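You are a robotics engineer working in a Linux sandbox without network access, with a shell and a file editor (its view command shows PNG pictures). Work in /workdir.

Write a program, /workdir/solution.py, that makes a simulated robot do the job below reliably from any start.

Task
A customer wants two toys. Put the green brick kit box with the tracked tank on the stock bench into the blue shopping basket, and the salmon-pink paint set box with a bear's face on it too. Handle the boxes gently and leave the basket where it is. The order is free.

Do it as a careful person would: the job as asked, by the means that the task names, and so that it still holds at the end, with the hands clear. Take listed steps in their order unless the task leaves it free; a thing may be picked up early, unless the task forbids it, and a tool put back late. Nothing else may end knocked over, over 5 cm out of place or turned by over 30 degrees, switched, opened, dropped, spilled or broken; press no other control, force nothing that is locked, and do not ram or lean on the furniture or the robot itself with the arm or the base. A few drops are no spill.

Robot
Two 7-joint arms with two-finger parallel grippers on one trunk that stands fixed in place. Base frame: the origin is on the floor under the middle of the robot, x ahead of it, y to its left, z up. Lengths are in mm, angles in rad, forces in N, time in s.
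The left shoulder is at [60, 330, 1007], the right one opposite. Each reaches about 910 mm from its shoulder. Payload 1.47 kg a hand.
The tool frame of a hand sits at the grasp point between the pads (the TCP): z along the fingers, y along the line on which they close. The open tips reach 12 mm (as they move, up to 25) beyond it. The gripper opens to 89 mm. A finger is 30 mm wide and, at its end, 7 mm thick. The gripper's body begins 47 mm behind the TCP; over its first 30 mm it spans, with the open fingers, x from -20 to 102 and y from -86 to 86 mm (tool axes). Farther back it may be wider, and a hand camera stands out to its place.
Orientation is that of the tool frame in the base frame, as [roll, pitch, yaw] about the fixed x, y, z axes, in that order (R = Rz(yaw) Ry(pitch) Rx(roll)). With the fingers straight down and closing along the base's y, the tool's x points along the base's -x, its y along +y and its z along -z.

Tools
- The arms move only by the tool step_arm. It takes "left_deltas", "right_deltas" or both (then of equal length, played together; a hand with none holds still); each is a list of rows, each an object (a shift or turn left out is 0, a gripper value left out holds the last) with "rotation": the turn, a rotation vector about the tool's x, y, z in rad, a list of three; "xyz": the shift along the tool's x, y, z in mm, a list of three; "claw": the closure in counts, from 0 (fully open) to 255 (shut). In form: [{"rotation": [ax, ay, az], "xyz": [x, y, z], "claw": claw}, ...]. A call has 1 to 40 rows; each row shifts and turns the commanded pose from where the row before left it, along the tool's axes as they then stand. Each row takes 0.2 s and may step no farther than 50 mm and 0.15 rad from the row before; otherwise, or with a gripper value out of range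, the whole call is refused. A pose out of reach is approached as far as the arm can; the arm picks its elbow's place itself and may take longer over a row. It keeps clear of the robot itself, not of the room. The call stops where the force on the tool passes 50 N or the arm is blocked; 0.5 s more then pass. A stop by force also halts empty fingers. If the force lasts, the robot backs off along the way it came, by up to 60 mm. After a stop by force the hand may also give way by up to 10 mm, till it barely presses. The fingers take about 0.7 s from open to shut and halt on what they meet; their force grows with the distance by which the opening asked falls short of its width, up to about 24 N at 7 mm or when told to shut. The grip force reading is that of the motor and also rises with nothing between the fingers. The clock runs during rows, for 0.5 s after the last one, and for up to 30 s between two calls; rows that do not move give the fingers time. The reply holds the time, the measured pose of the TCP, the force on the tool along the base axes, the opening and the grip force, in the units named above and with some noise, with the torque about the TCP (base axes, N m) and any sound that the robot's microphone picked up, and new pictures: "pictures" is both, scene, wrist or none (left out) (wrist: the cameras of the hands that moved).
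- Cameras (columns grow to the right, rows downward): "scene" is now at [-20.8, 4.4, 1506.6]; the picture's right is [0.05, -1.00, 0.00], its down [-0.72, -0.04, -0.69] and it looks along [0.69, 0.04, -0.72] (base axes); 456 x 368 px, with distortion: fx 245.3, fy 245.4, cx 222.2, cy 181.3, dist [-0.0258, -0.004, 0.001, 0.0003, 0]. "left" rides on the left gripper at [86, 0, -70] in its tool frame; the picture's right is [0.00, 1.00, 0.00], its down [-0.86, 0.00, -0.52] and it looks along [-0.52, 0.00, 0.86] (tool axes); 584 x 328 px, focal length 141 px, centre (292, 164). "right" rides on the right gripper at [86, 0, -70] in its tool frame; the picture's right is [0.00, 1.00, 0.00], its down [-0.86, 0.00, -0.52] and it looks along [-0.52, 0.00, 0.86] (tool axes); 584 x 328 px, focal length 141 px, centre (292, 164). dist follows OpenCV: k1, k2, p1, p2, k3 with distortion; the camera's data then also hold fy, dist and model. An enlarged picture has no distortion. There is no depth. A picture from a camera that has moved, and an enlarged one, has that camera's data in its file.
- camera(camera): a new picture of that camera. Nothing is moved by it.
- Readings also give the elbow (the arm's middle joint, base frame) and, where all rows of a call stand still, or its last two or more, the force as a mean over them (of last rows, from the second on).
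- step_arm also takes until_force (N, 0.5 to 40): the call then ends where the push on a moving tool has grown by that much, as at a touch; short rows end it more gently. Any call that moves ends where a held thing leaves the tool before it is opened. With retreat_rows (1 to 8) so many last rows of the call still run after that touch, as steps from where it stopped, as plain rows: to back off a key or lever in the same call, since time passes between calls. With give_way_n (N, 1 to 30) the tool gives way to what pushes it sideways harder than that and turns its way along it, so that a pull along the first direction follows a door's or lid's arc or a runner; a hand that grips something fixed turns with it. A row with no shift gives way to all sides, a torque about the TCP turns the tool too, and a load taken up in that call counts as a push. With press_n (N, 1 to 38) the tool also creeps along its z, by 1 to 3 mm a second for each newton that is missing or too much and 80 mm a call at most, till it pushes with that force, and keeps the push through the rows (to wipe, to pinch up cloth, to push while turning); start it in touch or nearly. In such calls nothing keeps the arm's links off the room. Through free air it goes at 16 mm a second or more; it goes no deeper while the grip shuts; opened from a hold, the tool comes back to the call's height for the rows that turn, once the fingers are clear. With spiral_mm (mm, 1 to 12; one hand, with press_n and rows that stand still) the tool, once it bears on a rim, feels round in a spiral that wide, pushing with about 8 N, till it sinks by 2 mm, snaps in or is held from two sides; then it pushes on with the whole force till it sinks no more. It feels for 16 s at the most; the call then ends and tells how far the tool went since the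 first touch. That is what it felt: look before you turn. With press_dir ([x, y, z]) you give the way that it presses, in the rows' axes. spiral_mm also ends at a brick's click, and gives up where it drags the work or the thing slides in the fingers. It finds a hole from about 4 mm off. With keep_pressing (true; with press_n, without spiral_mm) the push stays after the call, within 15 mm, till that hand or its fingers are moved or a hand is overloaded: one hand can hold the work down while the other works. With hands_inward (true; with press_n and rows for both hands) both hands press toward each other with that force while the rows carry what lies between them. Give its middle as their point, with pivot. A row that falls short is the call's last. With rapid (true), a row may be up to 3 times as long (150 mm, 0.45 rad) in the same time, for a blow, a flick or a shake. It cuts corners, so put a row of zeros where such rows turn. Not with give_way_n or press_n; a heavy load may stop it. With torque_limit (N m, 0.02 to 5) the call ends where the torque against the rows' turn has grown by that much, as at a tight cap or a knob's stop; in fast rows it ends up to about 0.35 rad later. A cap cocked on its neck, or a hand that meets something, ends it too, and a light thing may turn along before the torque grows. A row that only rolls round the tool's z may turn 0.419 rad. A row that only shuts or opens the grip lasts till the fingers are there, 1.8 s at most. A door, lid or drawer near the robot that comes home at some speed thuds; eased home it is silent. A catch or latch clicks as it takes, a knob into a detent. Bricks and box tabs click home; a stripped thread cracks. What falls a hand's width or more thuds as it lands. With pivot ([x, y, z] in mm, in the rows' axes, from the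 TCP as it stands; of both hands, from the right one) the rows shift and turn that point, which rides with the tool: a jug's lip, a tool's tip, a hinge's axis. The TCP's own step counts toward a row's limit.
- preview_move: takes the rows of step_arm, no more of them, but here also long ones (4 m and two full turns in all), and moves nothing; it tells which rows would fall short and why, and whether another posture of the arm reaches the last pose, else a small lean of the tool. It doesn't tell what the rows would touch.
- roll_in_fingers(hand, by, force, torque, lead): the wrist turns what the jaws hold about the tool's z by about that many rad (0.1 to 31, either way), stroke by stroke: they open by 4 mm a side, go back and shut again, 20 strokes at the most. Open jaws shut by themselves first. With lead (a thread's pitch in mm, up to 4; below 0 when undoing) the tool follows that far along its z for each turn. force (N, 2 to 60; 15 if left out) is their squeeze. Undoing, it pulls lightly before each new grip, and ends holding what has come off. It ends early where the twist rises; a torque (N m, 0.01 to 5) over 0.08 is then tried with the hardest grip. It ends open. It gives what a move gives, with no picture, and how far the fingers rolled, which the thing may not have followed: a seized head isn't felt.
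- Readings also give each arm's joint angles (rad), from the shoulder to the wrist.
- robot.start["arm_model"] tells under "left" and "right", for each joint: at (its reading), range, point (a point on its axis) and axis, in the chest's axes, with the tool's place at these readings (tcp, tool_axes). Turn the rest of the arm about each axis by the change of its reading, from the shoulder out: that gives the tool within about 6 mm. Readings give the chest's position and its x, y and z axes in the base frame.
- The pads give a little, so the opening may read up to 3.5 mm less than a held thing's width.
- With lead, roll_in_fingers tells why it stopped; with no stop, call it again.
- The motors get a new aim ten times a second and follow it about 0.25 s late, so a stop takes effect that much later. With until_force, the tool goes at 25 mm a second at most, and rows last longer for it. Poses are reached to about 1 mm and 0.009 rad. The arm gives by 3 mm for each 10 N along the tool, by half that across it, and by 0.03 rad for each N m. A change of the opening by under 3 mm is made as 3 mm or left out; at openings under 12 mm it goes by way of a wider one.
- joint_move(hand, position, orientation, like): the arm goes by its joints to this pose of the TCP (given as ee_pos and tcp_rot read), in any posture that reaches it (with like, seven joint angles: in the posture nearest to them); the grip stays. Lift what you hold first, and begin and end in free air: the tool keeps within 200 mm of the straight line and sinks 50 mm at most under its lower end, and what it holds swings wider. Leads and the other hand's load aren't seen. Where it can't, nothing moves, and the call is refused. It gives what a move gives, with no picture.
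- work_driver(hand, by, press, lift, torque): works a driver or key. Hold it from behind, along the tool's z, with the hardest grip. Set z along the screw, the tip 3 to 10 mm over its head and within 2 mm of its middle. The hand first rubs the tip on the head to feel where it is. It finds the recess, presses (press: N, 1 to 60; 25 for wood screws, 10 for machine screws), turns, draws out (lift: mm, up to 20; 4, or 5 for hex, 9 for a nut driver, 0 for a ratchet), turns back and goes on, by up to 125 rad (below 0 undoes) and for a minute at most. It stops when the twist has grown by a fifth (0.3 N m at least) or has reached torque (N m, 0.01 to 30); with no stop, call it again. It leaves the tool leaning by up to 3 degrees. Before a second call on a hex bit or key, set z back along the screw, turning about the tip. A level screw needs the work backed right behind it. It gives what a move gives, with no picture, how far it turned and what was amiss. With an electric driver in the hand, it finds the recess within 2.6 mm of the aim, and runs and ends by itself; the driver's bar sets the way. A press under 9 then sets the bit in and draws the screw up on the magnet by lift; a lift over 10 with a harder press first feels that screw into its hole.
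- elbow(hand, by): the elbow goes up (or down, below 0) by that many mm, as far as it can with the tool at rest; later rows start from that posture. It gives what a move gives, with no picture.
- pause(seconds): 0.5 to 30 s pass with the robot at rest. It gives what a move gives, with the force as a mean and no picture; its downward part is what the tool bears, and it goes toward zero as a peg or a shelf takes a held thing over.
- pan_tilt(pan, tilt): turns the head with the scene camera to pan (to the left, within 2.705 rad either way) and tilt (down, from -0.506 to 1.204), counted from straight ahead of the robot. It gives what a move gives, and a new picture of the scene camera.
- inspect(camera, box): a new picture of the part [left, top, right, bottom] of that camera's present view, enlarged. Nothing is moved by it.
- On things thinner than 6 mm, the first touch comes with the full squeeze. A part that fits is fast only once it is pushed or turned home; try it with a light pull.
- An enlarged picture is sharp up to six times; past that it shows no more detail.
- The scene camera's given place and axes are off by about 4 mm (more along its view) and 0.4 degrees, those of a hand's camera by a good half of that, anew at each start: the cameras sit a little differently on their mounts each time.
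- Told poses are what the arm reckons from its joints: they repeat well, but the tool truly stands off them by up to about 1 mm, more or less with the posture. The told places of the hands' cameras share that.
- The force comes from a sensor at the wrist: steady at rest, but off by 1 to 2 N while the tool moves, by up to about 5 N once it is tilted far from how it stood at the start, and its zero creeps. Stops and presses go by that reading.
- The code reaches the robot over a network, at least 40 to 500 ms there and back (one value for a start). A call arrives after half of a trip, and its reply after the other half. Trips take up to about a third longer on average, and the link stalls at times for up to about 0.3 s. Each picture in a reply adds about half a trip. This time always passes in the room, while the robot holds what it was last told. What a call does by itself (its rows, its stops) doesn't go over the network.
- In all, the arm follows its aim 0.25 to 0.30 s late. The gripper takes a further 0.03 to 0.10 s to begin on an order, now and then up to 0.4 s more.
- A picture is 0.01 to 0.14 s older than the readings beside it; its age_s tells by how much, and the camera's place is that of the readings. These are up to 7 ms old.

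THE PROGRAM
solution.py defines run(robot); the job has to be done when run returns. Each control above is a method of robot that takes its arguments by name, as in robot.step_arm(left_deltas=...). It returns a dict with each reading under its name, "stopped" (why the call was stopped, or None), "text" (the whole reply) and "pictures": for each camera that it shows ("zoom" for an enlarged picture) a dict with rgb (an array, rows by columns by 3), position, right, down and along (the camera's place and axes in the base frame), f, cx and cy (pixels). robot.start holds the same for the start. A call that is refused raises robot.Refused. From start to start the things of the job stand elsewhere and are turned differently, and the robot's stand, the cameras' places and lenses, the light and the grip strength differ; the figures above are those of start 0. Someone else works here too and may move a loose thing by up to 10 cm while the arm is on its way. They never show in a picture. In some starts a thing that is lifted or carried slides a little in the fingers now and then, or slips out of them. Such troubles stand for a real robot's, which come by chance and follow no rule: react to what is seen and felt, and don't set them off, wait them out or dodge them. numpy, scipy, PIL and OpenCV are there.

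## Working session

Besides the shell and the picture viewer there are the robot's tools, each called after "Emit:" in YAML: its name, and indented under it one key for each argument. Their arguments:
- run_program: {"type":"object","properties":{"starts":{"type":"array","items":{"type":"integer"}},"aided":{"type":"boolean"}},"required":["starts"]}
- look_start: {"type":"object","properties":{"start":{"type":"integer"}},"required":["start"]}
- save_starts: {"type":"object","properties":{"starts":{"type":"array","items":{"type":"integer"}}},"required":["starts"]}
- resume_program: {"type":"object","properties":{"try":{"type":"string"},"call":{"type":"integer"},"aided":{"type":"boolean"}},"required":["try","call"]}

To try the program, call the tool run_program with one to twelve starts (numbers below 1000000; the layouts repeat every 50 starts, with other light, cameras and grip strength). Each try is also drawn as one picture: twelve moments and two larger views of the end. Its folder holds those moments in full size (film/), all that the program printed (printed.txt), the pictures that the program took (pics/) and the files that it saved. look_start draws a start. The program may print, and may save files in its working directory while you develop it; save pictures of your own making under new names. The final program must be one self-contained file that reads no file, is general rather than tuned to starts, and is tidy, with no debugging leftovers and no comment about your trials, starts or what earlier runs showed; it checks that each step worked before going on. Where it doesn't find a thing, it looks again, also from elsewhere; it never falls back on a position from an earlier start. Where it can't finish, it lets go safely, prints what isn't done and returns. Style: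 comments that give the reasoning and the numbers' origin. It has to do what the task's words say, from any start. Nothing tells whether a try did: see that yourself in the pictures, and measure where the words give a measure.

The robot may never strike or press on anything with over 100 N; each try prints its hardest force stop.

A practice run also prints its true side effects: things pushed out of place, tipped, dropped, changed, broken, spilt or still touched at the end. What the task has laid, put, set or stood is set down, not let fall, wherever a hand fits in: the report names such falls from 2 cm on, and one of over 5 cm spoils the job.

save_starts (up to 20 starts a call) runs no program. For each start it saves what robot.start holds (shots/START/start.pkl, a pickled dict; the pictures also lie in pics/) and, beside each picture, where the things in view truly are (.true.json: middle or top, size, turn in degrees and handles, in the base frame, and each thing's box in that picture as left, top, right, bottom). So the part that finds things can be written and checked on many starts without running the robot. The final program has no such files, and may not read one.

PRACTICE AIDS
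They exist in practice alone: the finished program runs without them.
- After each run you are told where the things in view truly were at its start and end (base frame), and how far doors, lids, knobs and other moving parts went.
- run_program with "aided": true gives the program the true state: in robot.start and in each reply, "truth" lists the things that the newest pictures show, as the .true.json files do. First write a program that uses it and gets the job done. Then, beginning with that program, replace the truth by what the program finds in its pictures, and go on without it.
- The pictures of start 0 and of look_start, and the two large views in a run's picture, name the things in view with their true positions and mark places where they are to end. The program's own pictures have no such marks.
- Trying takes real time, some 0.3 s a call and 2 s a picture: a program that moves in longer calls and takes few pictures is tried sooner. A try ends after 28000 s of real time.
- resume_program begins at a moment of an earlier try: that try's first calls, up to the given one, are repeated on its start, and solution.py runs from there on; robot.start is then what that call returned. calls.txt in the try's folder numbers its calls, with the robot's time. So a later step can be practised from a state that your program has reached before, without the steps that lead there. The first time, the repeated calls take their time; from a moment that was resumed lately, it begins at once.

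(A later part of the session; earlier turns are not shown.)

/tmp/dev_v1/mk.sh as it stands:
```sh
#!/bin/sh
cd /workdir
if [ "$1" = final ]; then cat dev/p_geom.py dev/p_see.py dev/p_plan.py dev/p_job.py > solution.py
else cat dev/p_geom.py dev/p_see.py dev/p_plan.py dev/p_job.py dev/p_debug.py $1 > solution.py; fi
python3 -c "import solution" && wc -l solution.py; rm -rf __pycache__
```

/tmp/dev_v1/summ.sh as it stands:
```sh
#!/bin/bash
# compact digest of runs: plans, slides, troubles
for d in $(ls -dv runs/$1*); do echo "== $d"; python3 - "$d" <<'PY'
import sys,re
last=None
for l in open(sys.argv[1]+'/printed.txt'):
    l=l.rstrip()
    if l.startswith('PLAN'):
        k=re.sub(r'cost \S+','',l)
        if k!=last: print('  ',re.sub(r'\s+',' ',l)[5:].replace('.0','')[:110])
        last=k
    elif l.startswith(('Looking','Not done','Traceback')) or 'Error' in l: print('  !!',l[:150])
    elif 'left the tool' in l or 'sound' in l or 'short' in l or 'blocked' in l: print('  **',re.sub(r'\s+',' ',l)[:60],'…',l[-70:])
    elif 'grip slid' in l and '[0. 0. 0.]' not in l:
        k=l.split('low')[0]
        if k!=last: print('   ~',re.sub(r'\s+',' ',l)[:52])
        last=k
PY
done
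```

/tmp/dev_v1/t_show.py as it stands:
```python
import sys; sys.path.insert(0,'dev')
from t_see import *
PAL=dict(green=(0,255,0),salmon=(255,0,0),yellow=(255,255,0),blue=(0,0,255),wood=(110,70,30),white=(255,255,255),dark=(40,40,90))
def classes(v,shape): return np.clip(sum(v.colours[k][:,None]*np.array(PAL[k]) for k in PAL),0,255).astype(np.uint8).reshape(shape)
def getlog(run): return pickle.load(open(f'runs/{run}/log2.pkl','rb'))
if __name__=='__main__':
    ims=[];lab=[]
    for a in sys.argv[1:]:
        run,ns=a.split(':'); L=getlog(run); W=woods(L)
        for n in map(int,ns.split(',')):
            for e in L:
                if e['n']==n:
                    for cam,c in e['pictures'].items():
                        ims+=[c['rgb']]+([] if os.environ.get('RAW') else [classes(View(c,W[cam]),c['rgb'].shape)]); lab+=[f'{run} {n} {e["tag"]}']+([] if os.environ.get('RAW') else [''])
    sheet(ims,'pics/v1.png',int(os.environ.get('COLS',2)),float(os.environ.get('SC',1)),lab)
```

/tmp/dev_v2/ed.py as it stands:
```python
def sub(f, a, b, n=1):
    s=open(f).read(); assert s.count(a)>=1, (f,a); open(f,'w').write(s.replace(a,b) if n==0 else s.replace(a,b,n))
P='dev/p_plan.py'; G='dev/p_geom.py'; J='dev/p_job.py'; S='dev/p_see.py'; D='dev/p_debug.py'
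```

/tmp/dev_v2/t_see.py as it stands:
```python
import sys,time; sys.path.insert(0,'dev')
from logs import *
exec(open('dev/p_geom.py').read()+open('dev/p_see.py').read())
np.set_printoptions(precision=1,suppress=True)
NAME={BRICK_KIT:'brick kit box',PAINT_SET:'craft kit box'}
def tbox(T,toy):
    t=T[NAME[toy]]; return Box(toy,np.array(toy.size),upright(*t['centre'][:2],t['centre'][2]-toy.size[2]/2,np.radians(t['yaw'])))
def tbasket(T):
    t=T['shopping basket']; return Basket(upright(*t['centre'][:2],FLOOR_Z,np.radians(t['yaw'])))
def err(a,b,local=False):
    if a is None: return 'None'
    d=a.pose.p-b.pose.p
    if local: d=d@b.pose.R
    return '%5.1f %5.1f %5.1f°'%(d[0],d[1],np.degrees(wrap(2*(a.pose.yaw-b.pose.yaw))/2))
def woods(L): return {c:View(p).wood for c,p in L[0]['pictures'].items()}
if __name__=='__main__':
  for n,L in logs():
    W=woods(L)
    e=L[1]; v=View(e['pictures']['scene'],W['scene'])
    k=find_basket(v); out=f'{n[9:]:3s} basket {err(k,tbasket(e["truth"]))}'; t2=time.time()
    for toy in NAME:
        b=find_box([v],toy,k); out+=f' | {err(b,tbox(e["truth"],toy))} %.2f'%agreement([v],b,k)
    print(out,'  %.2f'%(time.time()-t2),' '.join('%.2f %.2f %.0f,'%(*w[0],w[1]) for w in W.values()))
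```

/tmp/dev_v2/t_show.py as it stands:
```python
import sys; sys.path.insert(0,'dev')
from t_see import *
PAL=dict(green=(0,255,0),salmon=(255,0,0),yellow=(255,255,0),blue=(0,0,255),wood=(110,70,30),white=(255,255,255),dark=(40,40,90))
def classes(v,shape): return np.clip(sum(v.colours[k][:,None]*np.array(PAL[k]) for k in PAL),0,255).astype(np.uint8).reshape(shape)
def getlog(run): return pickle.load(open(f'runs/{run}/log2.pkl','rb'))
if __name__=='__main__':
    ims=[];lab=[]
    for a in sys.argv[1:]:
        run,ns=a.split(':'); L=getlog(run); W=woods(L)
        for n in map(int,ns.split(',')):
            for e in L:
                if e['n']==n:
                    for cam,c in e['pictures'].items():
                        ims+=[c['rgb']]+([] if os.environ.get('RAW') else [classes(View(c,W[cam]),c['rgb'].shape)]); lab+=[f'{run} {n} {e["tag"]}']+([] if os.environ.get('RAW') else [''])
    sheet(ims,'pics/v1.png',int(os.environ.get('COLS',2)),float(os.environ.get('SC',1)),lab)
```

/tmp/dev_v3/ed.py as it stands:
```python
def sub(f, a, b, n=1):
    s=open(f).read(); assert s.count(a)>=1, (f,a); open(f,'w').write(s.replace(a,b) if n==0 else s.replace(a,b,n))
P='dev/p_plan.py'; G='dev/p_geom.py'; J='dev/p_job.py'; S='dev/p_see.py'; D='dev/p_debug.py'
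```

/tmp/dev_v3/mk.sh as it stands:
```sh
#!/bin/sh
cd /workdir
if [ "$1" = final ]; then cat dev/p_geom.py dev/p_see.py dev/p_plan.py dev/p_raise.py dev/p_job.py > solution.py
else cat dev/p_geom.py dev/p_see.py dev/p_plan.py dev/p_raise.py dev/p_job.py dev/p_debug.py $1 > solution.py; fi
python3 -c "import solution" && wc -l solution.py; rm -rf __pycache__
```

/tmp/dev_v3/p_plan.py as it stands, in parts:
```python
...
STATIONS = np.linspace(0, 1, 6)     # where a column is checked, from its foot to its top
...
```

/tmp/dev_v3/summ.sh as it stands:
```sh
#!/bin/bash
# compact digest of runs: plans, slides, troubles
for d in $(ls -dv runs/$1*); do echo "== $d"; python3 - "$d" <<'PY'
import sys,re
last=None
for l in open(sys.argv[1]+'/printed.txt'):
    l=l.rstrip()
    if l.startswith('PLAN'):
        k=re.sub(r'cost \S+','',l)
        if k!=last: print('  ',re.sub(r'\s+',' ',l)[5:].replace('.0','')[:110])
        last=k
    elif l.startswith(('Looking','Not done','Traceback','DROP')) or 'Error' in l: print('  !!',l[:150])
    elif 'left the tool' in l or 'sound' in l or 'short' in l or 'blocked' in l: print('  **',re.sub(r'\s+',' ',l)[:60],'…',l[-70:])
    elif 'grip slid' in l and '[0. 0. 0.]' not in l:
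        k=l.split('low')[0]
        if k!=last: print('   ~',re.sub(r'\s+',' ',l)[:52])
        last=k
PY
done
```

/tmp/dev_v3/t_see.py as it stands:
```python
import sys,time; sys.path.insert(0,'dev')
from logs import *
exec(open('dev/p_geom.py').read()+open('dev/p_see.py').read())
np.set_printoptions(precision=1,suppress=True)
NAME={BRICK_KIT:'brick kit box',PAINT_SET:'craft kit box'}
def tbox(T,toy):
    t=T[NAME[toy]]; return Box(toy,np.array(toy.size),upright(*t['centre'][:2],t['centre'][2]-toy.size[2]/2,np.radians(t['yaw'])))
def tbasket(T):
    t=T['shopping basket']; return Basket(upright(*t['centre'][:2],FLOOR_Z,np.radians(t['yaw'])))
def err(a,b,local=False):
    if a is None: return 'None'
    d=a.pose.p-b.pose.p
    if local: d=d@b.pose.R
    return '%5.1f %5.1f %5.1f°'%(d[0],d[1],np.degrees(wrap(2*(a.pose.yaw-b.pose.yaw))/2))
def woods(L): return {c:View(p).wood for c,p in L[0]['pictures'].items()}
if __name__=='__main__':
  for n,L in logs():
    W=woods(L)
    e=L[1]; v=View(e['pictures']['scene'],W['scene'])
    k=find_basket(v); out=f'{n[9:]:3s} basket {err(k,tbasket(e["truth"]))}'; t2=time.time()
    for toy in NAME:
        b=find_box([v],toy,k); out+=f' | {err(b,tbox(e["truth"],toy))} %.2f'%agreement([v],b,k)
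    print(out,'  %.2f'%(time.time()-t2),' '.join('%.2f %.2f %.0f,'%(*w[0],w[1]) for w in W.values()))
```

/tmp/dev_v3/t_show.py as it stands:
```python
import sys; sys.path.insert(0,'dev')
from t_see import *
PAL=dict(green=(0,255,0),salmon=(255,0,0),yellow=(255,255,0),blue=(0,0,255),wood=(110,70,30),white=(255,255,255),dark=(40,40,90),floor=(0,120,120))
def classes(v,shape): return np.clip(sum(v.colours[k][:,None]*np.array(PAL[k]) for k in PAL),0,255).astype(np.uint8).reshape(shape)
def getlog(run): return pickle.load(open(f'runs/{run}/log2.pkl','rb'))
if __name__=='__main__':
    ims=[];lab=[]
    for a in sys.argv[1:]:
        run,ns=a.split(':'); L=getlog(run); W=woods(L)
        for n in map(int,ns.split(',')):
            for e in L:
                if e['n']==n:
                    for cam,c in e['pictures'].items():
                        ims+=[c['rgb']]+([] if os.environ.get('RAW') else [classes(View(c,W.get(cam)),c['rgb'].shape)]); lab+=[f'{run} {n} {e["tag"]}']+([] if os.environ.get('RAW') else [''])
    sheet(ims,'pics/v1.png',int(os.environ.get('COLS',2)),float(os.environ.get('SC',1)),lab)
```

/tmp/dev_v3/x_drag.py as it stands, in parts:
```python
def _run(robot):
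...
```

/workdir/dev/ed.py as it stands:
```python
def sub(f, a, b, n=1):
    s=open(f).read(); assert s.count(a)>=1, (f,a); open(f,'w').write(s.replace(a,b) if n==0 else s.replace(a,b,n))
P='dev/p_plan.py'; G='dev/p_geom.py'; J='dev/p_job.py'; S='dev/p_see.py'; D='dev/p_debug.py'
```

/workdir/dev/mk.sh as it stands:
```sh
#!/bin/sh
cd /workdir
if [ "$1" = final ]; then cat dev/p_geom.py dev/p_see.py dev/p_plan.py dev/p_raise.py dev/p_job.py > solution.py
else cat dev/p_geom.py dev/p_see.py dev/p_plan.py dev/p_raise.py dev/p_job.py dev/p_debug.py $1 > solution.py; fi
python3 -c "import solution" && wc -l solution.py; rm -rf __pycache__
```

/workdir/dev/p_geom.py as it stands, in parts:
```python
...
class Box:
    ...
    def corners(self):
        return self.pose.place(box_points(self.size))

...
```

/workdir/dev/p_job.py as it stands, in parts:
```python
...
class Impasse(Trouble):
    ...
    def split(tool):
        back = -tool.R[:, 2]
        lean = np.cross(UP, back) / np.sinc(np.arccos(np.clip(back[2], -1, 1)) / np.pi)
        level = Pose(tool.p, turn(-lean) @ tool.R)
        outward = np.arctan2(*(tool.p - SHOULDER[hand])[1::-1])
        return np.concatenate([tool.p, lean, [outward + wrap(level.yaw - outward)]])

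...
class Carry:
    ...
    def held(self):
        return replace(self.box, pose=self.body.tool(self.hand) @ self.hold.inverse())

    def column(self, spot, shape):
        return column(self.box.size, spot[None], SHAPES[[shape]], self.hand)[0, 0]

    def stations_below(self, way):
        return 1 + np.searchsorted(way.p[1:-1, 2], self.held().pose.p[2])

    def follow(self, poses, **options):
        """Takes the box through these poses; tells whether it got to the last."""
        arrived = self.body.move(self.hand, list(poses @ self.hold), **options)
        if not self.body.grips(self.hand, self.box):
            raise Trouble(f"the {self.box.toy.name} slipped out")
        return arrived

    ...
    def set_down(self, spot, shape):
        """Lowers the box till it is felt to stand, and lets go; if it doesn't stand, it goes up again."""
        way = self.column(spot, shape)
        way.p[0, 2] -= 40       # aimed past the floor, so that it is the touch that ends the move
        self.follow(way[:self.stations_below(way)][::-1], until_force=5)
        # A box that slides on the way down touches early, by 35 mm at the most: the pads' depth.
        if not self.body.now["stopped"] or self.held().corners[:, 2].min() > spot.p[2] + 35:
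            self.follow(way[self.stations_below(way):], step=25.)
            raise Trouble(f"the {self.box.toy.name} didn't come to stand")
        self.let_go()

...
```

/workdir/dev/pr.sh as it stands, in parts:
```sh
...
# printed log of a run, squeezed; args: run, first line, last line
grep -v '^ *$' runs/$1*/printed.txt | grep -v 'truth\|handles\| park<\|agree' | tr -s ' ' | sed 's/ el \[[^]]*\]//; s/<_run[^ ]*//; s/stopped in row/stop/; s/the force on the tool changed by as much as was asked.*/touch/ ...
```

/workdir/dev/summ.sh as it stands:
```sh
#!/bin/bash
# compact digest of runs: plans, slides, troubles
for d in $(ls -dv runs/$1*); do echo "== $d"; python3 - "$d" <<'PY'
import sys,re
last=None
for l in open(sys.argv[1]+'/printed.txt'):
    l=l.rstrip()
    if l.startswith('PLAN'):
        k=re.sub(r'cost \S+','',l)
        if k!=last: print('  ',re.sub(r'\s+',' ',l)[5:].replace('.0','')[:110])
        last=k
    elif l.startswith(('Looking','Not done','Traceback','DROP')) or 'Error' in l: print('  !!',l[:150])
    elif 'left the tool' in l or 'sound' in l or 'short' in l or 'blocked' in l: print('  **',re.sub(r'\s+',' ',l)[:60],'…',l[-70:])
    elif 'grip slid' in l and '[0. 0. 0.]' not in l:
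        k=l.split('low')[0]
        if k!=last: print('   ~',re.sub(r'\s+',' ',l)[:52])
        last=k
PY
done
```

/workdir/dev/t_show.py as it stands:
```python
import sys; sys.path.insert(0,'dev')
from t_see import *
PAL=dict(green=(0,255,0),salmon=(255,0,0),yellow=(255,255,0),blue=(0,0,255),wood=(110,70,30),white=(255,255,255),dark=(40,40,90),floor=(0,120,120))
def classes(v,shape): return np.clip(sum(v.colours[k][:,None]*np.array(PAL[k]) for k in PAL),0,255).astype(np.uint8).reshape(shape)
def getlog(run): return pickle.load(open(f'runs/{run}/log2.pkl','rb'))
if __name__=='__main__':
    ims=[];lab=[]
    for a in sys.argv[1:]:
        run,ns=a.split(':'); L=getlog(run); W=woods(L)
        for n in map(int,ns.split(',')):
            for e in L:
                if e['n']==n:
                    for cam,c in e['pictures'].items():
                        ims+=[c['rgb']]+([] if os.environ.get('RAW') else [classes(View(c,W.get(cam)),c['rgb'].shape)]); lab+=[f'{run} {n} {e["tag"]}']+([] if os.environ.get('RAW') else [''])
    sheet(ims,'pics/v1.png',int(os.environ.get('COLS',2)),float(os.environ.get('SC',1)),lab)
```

```bash
cd /workdir && dev/summ.sh 033 | grep '==\|!!' | cut -c1-140; grep -v '^ *$' runs/033_start207/printed.txt | grep -v ' park<\|handles' | tr -s ' ' | sed 's/ el \[[^]]*\]//; s/<_run[^ ]*//; s/stopped in row/stop/; s/the force on the tool changed by as much as was asked.*/touch/; s/array//g' | cut -c1-170 | sed -n '8,60p'
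```

```text
== runs/033_start160
  !! Looking again: the paint set box slipped out
  !! Looking again: the paint set box didn't come up
== runs/033_start207
== runs/033_start210
== runs/033_start211
  !! Looking again: the brick kit box slipped out
  !! Looking again: the brick kit box slipped out
  !! Looking again: the paint set box didn't come up
== runs/033_start212
== runs/033_start213
  !! Looking again: the paint set box didn't come up
  !! Looking again: the paint set box didn't come up
== runs/033_start214
  !! Looking again: the paint set box slipped out
  !! Looking again: the paint set box slipped out
  !! Looking again: the paint set box didn't come up
== runs/033_start215
== runs/033_start216
== runs/033_start217
== runs/033_start218
== runs/033_start219
 agree 0.78 salmon 2v [456.3 245.3 905. ] yaw -7.9 tilt 0 h210
 6 38.6 r travel<look_from_above<sur [424, -307, 1229] F [-0.2, 0.2, 0.0] w 88.8 0.0 q7 -0.2 
 truth [('brick', [478.0, -302.0, 900.0], -141.0, 0), ('shopp', [878.0, 14.0, 908.0], 88.0, 0), ('craft', [458.0, 249.0, 905.0], 170.0, 0)]
 agree 0.63 green 3v [ 474.4 -304.2 900. ] yaw 38.9 tilt 0 h200
SURVEY basket [877.5 13.4 803. ] yaw -92.2 tilt 0 | green [ 474.4 -304.2 900. ] yaw 38.9 tilt 0 h200 | salmon [456.3 245.3 905. ] yaw -7.9 tilt 0 h210
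PLAN green right cost 7.3/21.5 tilt 53.0 [-50. 0. 197.] askew 0.0 [[0.0, 0.0, 0.0], [3.0, 20.0, 0.0]] [33. 8.] 150.0
 8 50.2 r travel<approach<advance [397, -366, 1096] F [-0.2, 0.2, 0.4] w 88.8 0.1 q7 -1.2 
 truth [('brick', [478.0, -302.0, 900.0], -141.0, 0), ('shopp', [878.0, 14.0, 908.0], 88.0, 0), ('craft', [458.0, 249.0, 905.0], 170.0, 0)]
 agree 0.97 green 1v [ 477.1 -303.8 900. ] yaw 39.4 tilt 0 h200
 10 51.6 r fingers<approach<advance [396, -367, 1096] F [-0.2, 0.2, 0.1] w 84.0 0.1 q7 -1.2 
 11 52.6 r approach<advance [413, -354, 1055] F [0.0, 0.3, -0.1] w 84.0 0.1 q7 -1.2 
 12 55.9 r approach<advance [435, -336, 997] F [-0.6, 0.0, 0.3] w 84.0 0.0 q7 -1.4 
 truth [('brick', [478.0, -302.0, 900.0], -141.0, 0), ('shopp', [878.0, 14.0, 908.0], 88.0, 0), ('craft', [458.0, 249.0, 905.0], 170.0, 0)]
 agree 0.97 green 1v [ 474.4 -304.2 900. ] yaw 38.9 tilt 0 h200
 14 58.0 r fingers<lift<advance [435, -336, 997] F [-0.5, -0.2, 0.2] w 59.5 23.0 q7 -1.4 
 truth [('brick', [478.0, -302.0, 900.0], -141.0, 0), ('shopp', [878.0, 14.0, 908.0], 88.0, 0), ('craft', [458.0, 249.0, 905.0], 170.0, 0)]
 grip slid [0. 0. 0.] turn 0.0 low 800 [ 474.1 -304.1 900.2] yaw 38.7 tilt 0 h200
 16 59.4 r lift<advance [435, -335, 1011] F [-0.5, 0.3, -3.8] w 59.5 22.7 q7 -1.3 
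 17 62.9 r lift<advance [435, -337, 1262] F [-0.4, 0.0, -4.1] w 59.5 22.4 q7 -0.9 
 truth [('brick', [476.0, -303.0, 1164.0], -140.0, 0), ('shopp', [878.0, 14.0, 908.0], 88.0, 0), ('craft', [458.0, 249.0, 905.0], 170.0, 0)]
 grip slid [-0.3 -0. -1.3] turn -1.7 low 1061 [ 472. -306.6 1164.7] yaw 39.2 tilt 1 h200
 19 67.9 r cross<advance [797, -87, 1280] F [-0.4, 0.2, -3.9] w 59.5 22.6 q7 -1.4 
 truth [('brick', [854.0, -32.0, 1199.0], -121.0, 18), ('shopp', [878.0, 14.0, 908.0], 88.0, 0), ('craft', [458.0, 249.0, 905.0], 170.0, 0)]
 grip slid [-0.3 -0. -1. ] turn -3.8 low 1067 [ 851.2 -35.8 1201.5] yaw 59.2 tilt 19 h200
 truth [('brick', [854.0, -32.0, 1199.0], -121.0, 18), ('shopp', [878.0, 14.0, 908.0], 88.0, 0), ('craft', [458.0, 249.0, 905.0], 170.0, 0)]
 truth [('brick', [854.0, -32.0, 1199.0], -121.0, 18), ('shopp', [878.0, 14.0, 908.0], 88.0, 0), ('craft', [458.0, 249.0, 905.0], 170.0, 0)]
 23 80.4 r set_down<advance [841, -61, 1028] F [-0.5, 0.1, -3.9] w 59.5 22.8 q7 -1.5 stop 10 (right hand): touch
 24 81.5 r fingers<let_go<set_down<ad [841, -60, 1029] F [-0.5, 0.3, -0.1] w 72.0 0.1 q7 -1.5 
 25 83.3 r withdraw<let_go<set_down [822, -83, 1080] F [-0.7, 0.5, -0.2] w 72.0 0.0 q7 -1.5 
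 26 84.1 r withdraw<let_go<set_down [822, -83, 1118] F [-0.2, 0.4, -0.6] w 72.0 0.0 q7 -1.4 
 27 85.6 r fingers<travel<park<survey [822, -84, 1120] F [-0.7, 0.3, -0.1] w 88.8 0.0 q7 -1.4 
 28 90.0 r travel<park<survey<w [332, -522, 1270] F [-0.4, 0.2, -0.3] w 88.8 0.1 q7 -0.3 
 truth [('brick', [872.0, -30.0, 903.0], -123.0, 0), ('shopp', [877.0, 7.0, 908.0], 88.0, 0), ('craft', [458.0, 249.0, 905.0], 170.0, 0)]
 31 97.6 l travel<look_from_above<sur [731, 58, 1230] F [-0.5, 0.1, 0.3] w 88.8 0.0 q7 0.1 
 truth [('brick', [872.0, -30.0, 903.0], -123.0, 0), ('shopp', [877.0, 7.0, 908.0], 88.0, 0), ('craft', [458.0, 249.0, 905.0], 170.0, 0)]
 agree 0.70 green 2v [872.6 -29.3 900. ] yaw 57.2 tilt 0 h200
 agree 0.80 salmon 2v [456.1 244.2 905. ] yaw -9.0 tilt 0 h210
 33 112.5 l travel<look_from_above<sur [408, 255, 1230] F [0.0, -0.2, -0.1] w 88.8 0.0 q7 -0.3 
 truth [('brick', [872.0, -30.0, 903.0], -123.0, 0), ('shopp', [877.0, 7.0, 908.0], 88.0, 0), ('craft', [458.0, 249.0, 905.0], 170.0, 0)]
 agree 0.75 salmon 3v [458.5 248.4 905. ] yaw -9.6 tilt 0 h210
SURVEY basket [878.1 8.9 803. ] yaw -91.5 tilt 0 | green [872.6 -29.3 900. ] yaw 57.2 tilt 0 h200 | salmon [458.5 248.4 905. ] yaw -9.6 tilt 0 h210
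PLAN salmon left cost 2.9/19.3 tilt 38.0 [-14. 0. 197.] askew 0.0 [[0.0, 0.0, 0.0], [0.0, 20.0, 0.0]] [-123. -20.] 105.0
 35 125.1 l travel<approach<advance [409, 257, 1102] F [-0.4, 0.0, 0.3] w 88.8 0.0 q7 -0.3 
 truth [('brick', [872.0, -30.0, 903.0], -123.0, 0), ('shopp', [877.0, 7.0, 908.0], 88.0, 0), ('craft', [458.0, 249.0, 905.0], 170.0, 0)]
 agree 0.77 salmon 1v [458.8 250.8 905. ] yaw -9.7 tilt 0 h210
 37 126.6 l fingers<approach<advance [409, 257, 1102] F [-0.2, -0.2, 0.1] w 76.8 0.0 q7 -0.3 
 38 127.7 l approach<advance [422, 255, 1058] F [0.0, 0.0, -0.3] w 76.8 0.0 q7 -0.3 
 39 130.9 l approach<advance [445, 251, 997] F [-0.1, -0.1, 0.2] w 76.8 0.1 q7 -0.3 
 truth [('brick', [872.0, -30.0, 903.0], -123.0, 0), ('shopp', [877.0, 7.0, 908.0], 88.0, 0), ('craft', [458.0, 249.0, 905.0], 170.0, 0)]
 agree 0.59 salmon 1v [458.5 248.4 905. ] yaw -9.6 tilt 0 h210
 41 132.9 l fingers<lift<advance [445, 251, 997] F [0.2, 0.4, 0.2] w 52.4 22.6 q7 -0.3 
 truth [('brick', [872.0, -30.0, 903.0], -123.0, 0), ('shopp', [877.0, 7.0, 908.0], 88.0, 0), ('craft', [458.0, 249.0, 905.0], 170.0, 0)]
 grip slid [0. 0. 0.] turn 0.0 low 800 [459.2 248.4 905.2] yaw -9.6 tilt 0 h210
```

```bash
cd /workdir && python3 - <<'E'
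import glob,re
for d in sorted(glob.glob('runs/03[13]*')):
    L=open(d+'/printed.txt').read().split('\n'); out=[]
    for l in L:
        m=re.match(r'PLAN (green|salmon) (\w+) cost \S+ tilt (\S+) \[([^\]]*)\].*\]\] (.*)',l)
        if m: z=float(m.group(4).split()[2]); toy=m.group(1)[0]; off=float(m.group(4).split()[0])
        m=re.search(r'grip slid \[([^\]]*)\] turn (\S+)',l)
        if m: s=float(m.group(1).split()[2]); t=m.group(2)
        if ' set_down<adv' in l and 'changed by' in l:
            tz=float(re.search(r'\[([^\]]*)\]',l).group(1).split(',')[2]); F=re.search(r'F \[([^\]]*)\]',l).group(1).split(',')[2]
            out.append(f"{toy} early {tz-803-z-s:3.0f} F{F} off {off:3.0f} turn {t}")
    print(d[5:],' | '.join(out))
E
grep -n 'step_arm' runs/033_start210/calls.txt | sed -n '8,12p' | cut -c1-150
```

```text
031_start150 g early   4 F -4.2 off  -0 turn 0.0 | s early   1 F -2.1 off -29 turn 0.0
031_start151 g early   0 F -3.1 off  -0 turn 0.0 | s early   0 F -2.3 off -14 turn 0.0
031_start152 g early   0 F -2.1 off  -0 turn 0.0 | s early   0 F -0.9 off -14 turn 0.0
031_start153 g early   1 F -2.5 off -25 turn -2.1 | s early   2 F -2.1 off  -0 turn -1.2
031_start154 g early  -2 F -1.8 off  -0 turn 4.0 | s early  -1 F -1.9 off -14 turn -2.9
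031_start155 g early   0 F -2.5 off  -0 turn 0.0 | s early  -1 F -1.1 off  -0 turn 1.6
031_start156 g early   4 F -4.0 off  -0 turn -1.5
031_start157 g early   8 F 0.1 off -50 turn -3.4 | s early   4 F 1.8 off -14 turn 0.0
031_start158 g early   2 F -2.6 off -25 turn 0.0
031_start159 g early   1 F -1.9 off -25 turn 0.0 | s early   1 F -3.3 off -14 turn 0.0
031_start164 g early   3 F -3.9 off -25 turn -1.8 | s early  -0 F -2.3 off -14 turn -0.8
031_start166 g early   1 F -2.6 off  -0 turn 0.0 | s early   1 F -2.7 off  -0 turn 0.0
033_start160 g early   5 F -2.5 off  -0 turn 1.6 | s early   1 F -2.4 off  -0 turn 0.0
033_start207 g early  29 F -3.9 off -50 turn -3.8 | s early  -0 F -1.8 off -14 turn 4.7
033_start210 g early  12 F -2.7 off  -0 turn 0.0 | s early  -4 F -1.8 off  -0 turn 0.8
033_start211 g early   8 F -3.5 off  -0 turn 0.0 | s early   6 F -1.7 off  -0 turn -2.9
033_start212 g early   0 F -3.3 off  -0 turn 0.0 | s early   2 F -2.7 off -14 turn 0.0
033_start213 g early   6 F -3.3 off  -0 turn 0.0 | s early   8 F -0.4 off -14 turn 2.1
033_start214 g early  10 F -3.1 off -25 turn -5.7 | s early   1 F -2.9 off -14 turn 0.0
033_start215 g early   3 F -4.2 off -50 turn -1.6 | s early   1 F -1.8 off  -0 turn 0.0
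033_start216 g early   1 F -2.9 off  -0 turn 0.0 | s early   2 F -1.0 off  -0 turn 2.5
033_start217 g early   1 F -2.9 off  -0 turn 0.0 | s early   1 F -1.4 off -14 turn 0.0
033_start218 g early   1 F -2.7 off  -0 turn 0.0 | s early   1 F -1.2 off -43 turn 0.0
033_start219 g early   1 F -3.5 off  -0 turn -1.4 | s early   0 F -1.8 off  -0 turn 0.0
16:16 51.0 s step_arm
17:17 54.6 s step_arm
19:19 58.5 s step_arm
23:23 71.8 s step_arm
24:24 73.3 s step_arm
```

```bash
cd /workdir && python3 - <<'E'
import sys; sys.path.insert(0,'dev')
from ed import *
sub(J,'''        way = self.column(spot, shape)
        way.p[0, 2] -= 40       # aimed past the floor, so that it is the touch that ends the move
        self.follow(way[:self.stations_below(way)][::-1], until_force=5)
        # A box that slides on the way down touches early, by 35 mm at the most: the pads' depth.
        if not self.body.now["stopped"] or self.held().corners[:, 2].min() > spot.p[2] + 35:
''','''        way = self.column(spot, shape)[np.r_[0, :len(STATIONS)]]
        way.p[0, 2] -= 40       # a station under the floor, so that it is the touch that ends the move
        early = np.inf
        for _ in range(3):
            self.follow(way[:self.stations_below(way)][::-1], until_force=5)
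            before, early = early, self.held().corners[:, 2].min() - spot.p[2]
            # An early touch may be one of the sloping wall; from there another push goes on down.
            if early < 8 or early > before - 3:
                break
        # A box that has slid on the way down stands early, by 35 mm at the most: the pads' depth.
        if not self.body.now["stopped"] or early > 35:
''')
E
dev/mk.sh
```

```text
1334 solution.py
```

Emit:
run_program:
  starts: [207,210,257,203,264,253,201,209]
  aided: true

```text
start 207: the program ran to its end; ended at 266 s after 79 calls; force stops 0; side effects: none; picture: runs/034_start207/film.png
truly, at the start (base frame, mm): brick kit box middle [478.0, -302.0, 900.0], turned -141.0 degrees; shopping basket middle [878.0, 14.0, 908.0], turned 88.0 degrees; craft kit box middle [458.0, 249.0, 905.0], turned 170.0 degrees
truly, at the end (base frame, mm): brick kit box middle [886.0, -18.0, 903.0], turned -122.0 degrees; shopping basket middle [878.0, 14.0, 908.0], turned 88.0 degrees; craft kit box middle [861.0, 139.0, 908.0], turned -167.0 degrees
truly, parts that move: left basket handle turns from 0 (shut) to 97 (open) degrees: -0 at the start, -0 to -0 on the way, -0 at the end; right basket handle turns from 0 (shut) to 97 (open) degrees: -0 at the start, -0 to -0 on the way, -0 at the end; top bench drawer unit drawer slides from 0 (shut) to 475 (open) mm: 0 at the start, 0 to 0 on the way, 0 at the end

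start 210: the program ran to its end; ended at 208 s after 60 calls; force stops 0; side effects: none; picture: runs/034_start210/film.png
truly, at the start (base frame, mm): brick kit box middle [734.0, -266.0, 900.0], turned -159.0 degrees; shopping basket middle [650.0, 0.0, 908.0], turned 0.0 degrees; craft kit box middle [713.0, 294.0, 905.0], turned 80.0 degrees; left basket handle middle [484.0, 0.0, 1021.0], turned to -0.0 degrees (shut 0.0, open 97.0)
truly, at the end (base frame, mm): brick kit box middle [645.0, -36.0, 903.0], turned 180.0 degrees; shopping basket middle [650.0, 0.0, 908.0], turned 0.0 degrees; craft kit box middle [606.0, 53.0, 908.0], turned 0.0 degrees
truly, parts that move: left basket handle turns from 0 (shut) to 97 (open) degrees: -0 at the start, -0 to -0 on the way, -0 at the end; right basket handle turns from 0 (shut) to 97 (open) degrees: -0 at the start, -0 to -0 on the way, -0 at the end; top bench drawer unit drawer slides from 0 (shut) to 475 (open) mm: 0 at the start, 0 to 0 on the way, 0 at the end

start 257: the program ran to its end; ended at 815 s after 193 calls; force stops 0; side effects: none; picture: runs/034_start257/film.png
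truly, at the start (base frame, mm): brick kit box middle [478.0, -302.0, 900.0], turned -141.0 degrees; shopping basket middle [878.0, 14.0, 908.0], turned 88.0 degrees; craft kit box middle [458.0, 249.0, 905.0], turned 170.0 degrees
truly, at the end (base frame, mm): brick kit box middle [562.0, -400.0, 845.0], turned -142.0 degrees; shopping basket middle [878.0, 14.0, 908.0], turned 88.0 degrees; craft kit box middle [870.0, 134.0, 908.0], turned 178.0 degrees
truly, parts that move: left basket handle turns from 0 (shut) to 97 (open) degrees: -0 at the start, -0 to -0 on the way, -0 at the end; right basket handle turns from 0 (shut) to 97 (open) degrees: -0 at the start, -0 to -0 on the way, -0 at the end; top bench drawer unit drawer slides from 0 (shut) to 475 (open) mm: 0 at the start, 0 to 0 on the way, 0 at the end

start 203: the program ran to its end; ended at 247 s after 83 calls; force stops 0; side effects: none; picture: runs/034_start203/film.png
truly, at the start (base frame, mm): brick kit box middle [482.0, -221.0, 900.0], turned 180.0 degrees; shopping basket middle [739.0, 139.0, 908.0], turned 77.0 degrees; craft kit box middle [473.0, 292.0, 905.0], turned 81.0 degrees; left basket handle middle [702.0, -23.0, 1021.0], turned to -0.0 degrees (shut 0.0, open 97.0)
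truly, at the end (base frame, mm): brick kit box middle [760.0, 119.0, 903.0], turned -118.0 degrees; shopping basket middle [739.0, 139.0, 908.0], turned 77.0 degrees; craft kit box middle [715.0, 212.0, 908.0], turned 63.0 degrees
truly, parts that move: left basket handle turns from 0 (shut) to 97 (open) degrees: -0 at the start, -0 to -0 on the way, -0 at the end; right basket handle turns from 0 (shut) to 97 (open) degrees: -0 at the start, -0 to -0 on the way, -0 at the end; top bench drawer unit drawer slides from 0 (shut) to 475 (open) mm: 0 at the start, 0 to 0 on the way, 0 at the end

start 264: the program ran to its end; ended at 459 s after 145 calls; force stops 0; side effects: none; picture: runs/034_start264/film.png
truly, at the start (base frame, mm): brick kit box middle [772.0, -294.0, 900.0], turned -169.0 degrees; shopping basket middle [772.0, 111.0, 908.0], turned -83.0 degrees; craft kit box middle [489.0, 284.0, 905.0], turned -26.0 degrees
truly, at the end (base frame, mm): brick kit box middle [781.0, 89.0, 903.0], turned -113.0 degrees; shopping basket middle [772.0, 111.0, 908.0], turned -83.0 degrees; craft kit box middle [714.0, 174.0, 908.0], turned -97.0 degrees
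truly, parts that move: right basket handle turns from 0 (shut) to 97 (open) degrees: -0 at the start, -0 to -0 on the way, -0 at the end; left basket handle turns from 0 (shut) to 97 (open) degrees: -0 at the start, -0 to -0 on the way, -0 at the end; top bench drawer unit drawer slides from 0 (shut) to 475 (open) mm: 0 at the start, 0 to 0 on the way, 0 at the end

start 253: the program ran to its end; ended at 488 s after 96 calls; force stops 0; side effects: craft pink on the floor; picture: runs/034_start253/film.png
truly, at the start (base frame, mm): brick kit box middle [482.0, -221.0, 900.0], turned 180.0 degrees; shopping basket middle [739.0, 139.0, 908.0], turned 77.0 degrees; craft kit box middle [473.0, 292.0, 905.0], turned 81.0 degrees
truly, at the end (base frame, mm): brick kit box middle [760.0, 130.0, 903.0], turned -118.0 degrees; shopping basket middle [739.0, 139.0, 908.0], turned 77.0 degrees; craft kit box middle [268.0, 466.0, 80.0], turned -58.0 degrees
truly, parts that move: left basket handle turns from 0 (shut) to 97 (open) degrees: -0 at the start, -0 to -0 on the way, -0 at the end; right basket handle turns from 0 (shut) to 97 (open) degrees: -0 at the start, -0 to -0 on the way, -0 at the end; top bench drawer unit drawer slides from 0 (shut) to 475 (open) mm: 0 at the start, 0 to 0 on the way, 0 at the end

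start 201: the program ran to its end; ended at 216 s after 62 calls; force stops 0; side effects: none; picture: runs/034_start201/film.png
truly, at the start (base frame, mm): brick kit box middle [843.0, -351.0, 900.0], turned 164.0 degrees; shopping basket middle [526.0, -27.0, 908.0], turned 178.0 degrees; craft kit box middle [464.0, 338.0, 905.0], turned -14.0 degrees; right basket handle middle [360.0, -20.0, 1021.0], turned to -0.0 degrees (shut 0.0, open 97.0)
truly, at the end (base frame, mm): brick kit box middle [531.0, -64.0, 903.0], turned 177.0 degrees; shopping basket middle [526.0, -27.0, 908.0], turned 178.0 degrees; craft kit box middle [514.0, 27.0, 908.0], turned -2.0 degrees
truly, parts that move: right basket handle turns from 0 (shut) to 97 (open) degrees: -0 at the start, -0 to -0 on the way, -0 at the end; left basket handle turns from 0 (shut) to 97 (open) degrees: -0 at the start, -0 to -0 on the way, -0 at the end; top bench drawer unit drawer slides from 0 (shut) to 475 (open) mm: 0 at the start, 0 to 0 on the way, 0 at the end

start 209: the program ran to its end; ended at 380 s after 124 calls; force stops 0; side effects: none; picture: runs/034_start209/film.png
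truly, at the start (base frame, mm): brick kit box middle [816.0, -257.0, 900.0], turned 3.0 degrees; shopping basket middle [680.0, -10.0, 908.0], turned -5.0 degrees; craft kit box middle [620.0, 247.0, 905.0], turned 146.0 degrees; left basket handle middle [515.0, 3.0, 1021.0], turned to -0.0 degrees (shut 0.0, open 97.0)
truly, at the end (base frame, mm): brick kit box middle [673.0, -48.0, 903.0], turned -5.0 degrees; shopping basket middle [680.0, -10.0, 908.0], turned -5.0 degrees; craft kit box middle [622.0, 44.0, 908.0], turned 175.0 degrees
truly, parts that move: left basket handle turns from 0 (shut) to 97 (open) degrees: -0 at the start, -0 to -0 on the way, -0 at the end; right basket handle turns from 0 (shut) to 97 (open) degrees: -0 at the start, -0 to -0 on the way, -0 at the end; top bench drawer unit drawer slides from 0 (shut) to 475 (open) mm: 0 at the start, 0 to 0 on the way, 0 at the end
```

```bash
cd /workdir && cat > dev/lg.sh <<'E'
#!/bin/bash
# full-ish log; args: run, sed expression for truth lines
grep -v '^ *$' runs/$1/printed.txt | grep -v ' park<\|handles\|agree\|fingers<travel\|travel<park\|look_from' | tr -s ' ' | sed 's/ el \[[^]]*\]//; s/<_run[^ ]*//; s/stopped in row/stop/; s/the force on the tool changed by as much as was asked.*/touch/; s/array//g; s/; the commanded.*//' | case "$2" in g) sed "s/, ('shopp.*//";; s) sed "s/('brick[^)]*), ('shopp[^)]*),//";; *) cat;; esac | uniq | cut -c1-175
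E
chmod +x dev/lg.sh; dev/summ.sh 034 | grep '==\|!!' | uniq -c | cut -c1-120; dev/lg.sh 034_start253 s | sed -n '/PLAN salmon/,$p' | head -40; echo; dev/lg.sh 034_start257 g | head -48
```

```text
      1 == runs/034_start201
      1 == runs/034_start203
      1   !! Looking again: the paint set box didn't come up
      1 == runs/034_start207
      1   !! Looking again: the brick kit box slipped out
      1 == runs/034_start209
      1   !! Looking again: the brick kit box didn't come up
      1   !! Looking again: the paint set box slipped out
      1   !! Looking again: the paint set box didn't come up
      1 == runs/034_start210
      1 == runs/034_start253
      1   !! Looking again: the paint set box slipped out
      3   !! Looking again: the paint set box isn't in sight
      1   !! Not done: the paint set box is not in the basket.
      1 == runs/034_start257
      1   !! Looking again: the brick kit box slipped out
      1   !! Looking again: the brick kit box rests on something that a push would drag along
      9   !! Looking again: the fingers didn't get down behind the fallen box
      1   !! Looking again: the paint set box slipped out
      1   !! Not done: the brick kit box is not in the basket.
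      1 == runs/034_start264
      4   !! Looking again: the paint set box slipped out
PLAN salmon left cost 0.9/7.1 tilt 28.0 [ -0. 0. 191.] askew 0.0 [[0.0, 0.0, 0.0], [0.0, 20.0, 0.0]] [71. 48.] -15.0
 36 148.7 l travel<approach<advance [476, 267, 1098] F [0.4, -0.5, -0.2] w 88.8 0.0 q7 1.4 
 truth [ ('craft', [473.0, 292.0, 905.0], 81.0, 0)]
PLAN salmon left cost 0.9/7.1 tilt 28.0 [ -0. 0. 191.] askew 0.0 [[0.0, 0.0, 0.0], [0.0, 20.0, 0.0]] [71. 48.] -15.0
 38 153.1 l travel<approach<advance [470, 270, 1098] F [0.1, -0.5, -0.4] w 88.8 0.1 q7 1.4 
 truth [ ('craft', [473.0, 292.0, 905.0], 81.0, 0)]
 40 155.4 l fingers<approach<advance [470, 270, 1098] F [0.2, -0.3, -0.1] w 76.8 0.1 q7 1.4 
 41 156.8 l approach<advance [471, 281, 1054] F [0.1, -0.8, -0.2] w 76.8 0.2 q7 1.4 
 42 160.3 l approach<advance [474, 297, 991] F [0.2, -0.4, 0.1] w 76.8 0.2 q7 1.4 
 truth [ ('craft', [473.0, 292.0, 905.0], 81.0, 0)]
 44 163.1 l fingers<lift<advance [474, 296, 991] F [-0.2, -0.5, -0.1] w 52.4 26.7 q7 1.4 
 truth [ ('craft', [473.0, 292.0, 905.0], 81.0, 0)]
 grip slid [0. 0. 0.] turn 0.0 low 799 [474.4 295.8 904.9] yaw 81.7 tilt 0 h210
 46 165.6 l lift<advance [473, 297, 1006] F [0.0, -0.2, -2.7] w 52.4 26.8 q7 1.4 
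 47 167.9 l lift<advance [474, 297, 1134] F [0.2, -0.5, -0.2] w 0.0 21.7 q7 1.3 stop 8 (left hand): the held thing left the tool
Looking again: the paint set box slipped out
 truth [ ('craft', [268.0, 466.0, 80.0], -58.0, 90)]
SURVEY basket [746. 138.3 803. ] yaw 77.2 tilt 0 | green [767. 129.5 900. ] yaw 62.3 tilt 0 h200
Looking again: the paint set box isn't in sight
 truth [ ('craft', [268.0, 466.0, 80.0], -58.0, 90)]
SURVEY basket [745.9 137.6 803. ] yaw 77.2 tilt 0 | green [767. 129.4 900. ] yaw 62.2 tilt 0 h200
Looking again: the paint set box isn't in sight
 truth [ ('craft', [268.0, 466.0, 80.0], -58.0, 90)]
SURVEY basket [745.9 138.3 803. ] yaw 77.2 tilt 0 | green [767.6 129.5 900. ] yaw 62.4 tilt 0 h200
Looking again: the paint set box isn't in sight
 truth [ ('craft', [268.0, 466.0, 80.0], -58.0, 90)]
SURVEY basket [745.7 137.9 803. ] yaw 77.2 tilt 0 | green [767.3 129.7 900. ] yaw 62.1 tilt 0 h200
 96 488.0 l park [331, 519, 1270] F [0.7, -0.6, -0.6] w 88.8 0.1 q7 -0.6 
Not done: the paint set box is not in the basket.

 truth [('brick', [478.0, -302.0, 900.0], -141.0, 0)
SURVEY basket [875.5 15.4 803. ] yaw 87.6 tilt 0 | green [ 476.6 -301.1 900. ] yaw 39.4 tilt 0 h200 | salmon [455.4 249.3 905. ] yaw -9.5 tilt 0 h210
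PLAN green right cost 7.2/19.6 tilt 53.0 [-50. 0. 197.] askew 0.0 [[0.0, 0.0, 0.0], [0.0, 20.0, 0.0]] [-33. -0.] -30.0
 8 47.9 r travel<approach<advance [399, -364, 1096] F [-0.1, 0.0, -0.1] w 88.8 0.0 q7 -1.2 
 truth [('brick', [478.0, -302.0, 900.0], -141.0, 0)
 10 49.5 r fingers<approach<advance [399, -364, 1096] F [-0.1, 0.0, -0.1] w 84.0 0.0 q7 -1.2 
 11 50.6 r approach<advance [415, -352, 1054] F [0.0, -0.3, -0.5] w 84.0 0.2 q7 -1.3 
 12 53.8 r approach<advance [438, -332, 997] F [0.0, -0.1, -0.1] w 84.0 0.1 q7 -1.4 
 truth [('brick', [478.0, -302.0, 900.0], -141.0, 0)
 14 56.0 r fingers<lift<advance [438, -333, 998] F [0.4, 0.1, 2.9] w 59.2 27.9 q7 -1.4 
 truth [('brick', [477.0, -301.0, 900.0], -141.0, 0)
 grip slid [0. 0. 0.] turn 0.0 low 801 [ 477.1 -300.6 901. ] yaw 39.6 tilt 0 h200
 16 57.6 r lift<advance [437, -333, 1011] F [-0.3, -0.3, -4.4] w 59.2 27.8 q7 -1.4 
 17 60.9 r lift<advance [438, -333, 1250] F [-0.2, -0.1, -0.2] w 0.0 13.3 q7 -0.9 stop 14 (right hand): the held thing left the tool
Looking again: the brick kit box slipped out
 truth [('brick', [562.0, -400.0, 845.0], -142.0, 90)
SURVEY basket [876.1 15.3 803. ] yaw -92.4 tilt 0 | green [ 557.9 -397.7 850.1] yaw -52.1 tilt 98 h280 | salmon [453.7 248.9 905. ] yaw -8.6 tilt 0 h210
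Looking again: the brick kit box rests on something that a push would drag along
 truth [('brick', [562.0, -400.0, 845.0], -142.0, 90)
SURVEY basket [875.9 15.1 803. ] yaw 87.6 tilt 0 | green [ 566. -406.1 830. ] yaw 41.5 tilt 90 h200 | salmon [454.9 249.3 905. ] yaw -9.0 tilt 0 h210
 truth [('brick', [562.0, -400.0, 845.0], -142.0, 90)
PLAN push [ 566. -406.1 830. ] yaw 41.5 tilt 0 h60 edge 299 now inf push 19.2 (([ 678.4, -490.2, 855.7]), ([ 486.7, -286.6, 855.7]), ([-48.5, -10.5, 20. ]))
 33 139.6 r travel<push<stand_up<advan [679, -491, 1057] F [0.0, -0.2, -0.1] w 88.8 0.1 q7 0.9 
 34 148.4 r push<stand_up<advance [677, -490, 862] F [-0.1, 0.1, 0.4] w 88.8 0.0 q7 1.1 stop 6 (right hand): touch
Looking again: the fingers didn't get down behind the fallen box
 35 149.9 r withdraw<park<survey<w [671, -482, 921] F [-0.1, -0.2, -0.5] w 88.8 0.0 q7 1.0 
 36 151.7 r withdraw<park<survey<w [671, -482, 1121] F [-0.3, -0.3, 0.5] w 88.8 0.0 q7 0.8 
 truth [('brick', [562.0, -400.0, 845.0], -142.0, 90)
SURVEY basket [875.7 15.1 803. ] yaw 87.6 tilt 0 | green [ 566.4 -410.4 830. ] yaw 43.1 tilt 90 h200 | salmon [455. 249.5 905. ] yaw -8.9 tilt 0 h210
 truth [('brick', [562.0, -400.0, 845.0], -142.0, 90)
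PLAN push [ 566.4 -410.4 830. ] yaw 43.1 tilt 0 h60 edge 299 now inf push 24.4 (([ 681.1, -491.3, 855.7]), ([ 483.7, -293.1, 855.7]), ([-46.9, -8.9, 20. ]))
 46 202.9 r travel<push<stand_up<advan [680, -491, 1054] F [0.1, -0.1, -0.7] w 88.8 0.1 q7 0.8 
 47 211.6 r push<stand_up<advance [682, -491, 863] F [-0.5, -0.3, 0.4] w 88.8 0.6 q7 1.0 stop 5 (right hand): touch
Looking again: the fingers didn't get down behind the fallen box
 48 213.0 r withdraw<park<survey<w [674, -484, 922] F [-0.3, -0.2, -0.4] w 88.8 0.0 q7 1.0 
 49 214.7 r withdraw<park<survey<w [675, -484, 1120] F [0.4, 0.1, -0.9] w 88.8 0.0 q7 0.8 
 truth [('brick', [562.0, -400.0, 845.0], -142.0, 90)
SURVEY basket [876.3 15.8 803. ] yaw -92.4 tilt 0 | green [ 563.8 -406.4 830. ] yaw 39.5 tilt 90 h200 | salmon [454.8 249.5 905. ] yaw -9.4 tilt 0 h210
 truth [('brick', [562.0, -400.0, 845.0], -142.0, 90)
PLAN push [ 563.8 -406.4 830. ] yaw 39.5 tilt 0 h60 edge 299 now inf push 13.6 (([ 673.2, -494.4, 855.7]), ([ 488.7, -284.1, 855.7]), ([-50.5, -12.5, 20. ]))
 59 260.5 r travel<push<stand_up<advan [674, -494, 1057] F [0.0, -0.4, 0.3] w 88.8 0.4 q7 0.9 
 60 269.3 r push<stand_up<advance [672, -494, 863] F [0.0, 0.1, 1.0] w 88.8 0.3 q7 1.1 stop 6 (right hand): touch
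Looking again: the fingers didn't get down behind the fallen box
 61 270.9 r withdraw<park<survey<w [665, -486, 921] F [-0.4, -0.6, -0.1] w 88.8 0.1 q7 1.0 
 62 272.7 r withdraw<park<survey<w [666, -486, 1120] F [-0.1, 0.0, 0.4] w 88.8 0.0 q7 0.8 
 truth [('brick', [562.0, -400.0, 845.0], -142.0, 90)
SURVEY basket [876.1 15.2 803. ] yaw 87.7 tilt 0 | green [ 564. -404.2 830. ] yaw 39.0 tilt 90 h200 | salmon [455.9 250. 905. ] yaw -9.2 tilt 0 h210
 truth [('brick', [562.0, -400.0, 845.0], -142.0, 90)
```

```bash
cd /workdir && export OMP_NUM_THREADS=1 && ls runs/034_start253 runs/034_start253/film; sed -n '44,54p' runs/034_start253/calls.txt; RAW=1 COLS=3 python3 dev/t_show.py 034_start253:30,45,50,51,52 034_start257:20,21,22,23,32 
```

```text
runs/034_start253:
calls.txt
film
film.png
log2.pkl
pics
printed.txt
solution.py

runs/034_start253/film:
00_0s.png
01_13s.png
02_60s.png
03_77s.png
04_104s.png
05_130s.png
06_166s.png
07_216s.png
08_268s.png
09_356s.png
10_447s.png
11_488s.png
44 163.1 s step_arm
45 163.6 s camera
46 165.6 s step_arm
47 167.9 s step_arm
48 169.7 s step_arm
49 174.6 s step_arm
50 175.8 s joint_move
51 177.3 s pan_tilt
52 182.4 s step_arm
53 182.8 s camera
54 215.7 s joint_move
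```

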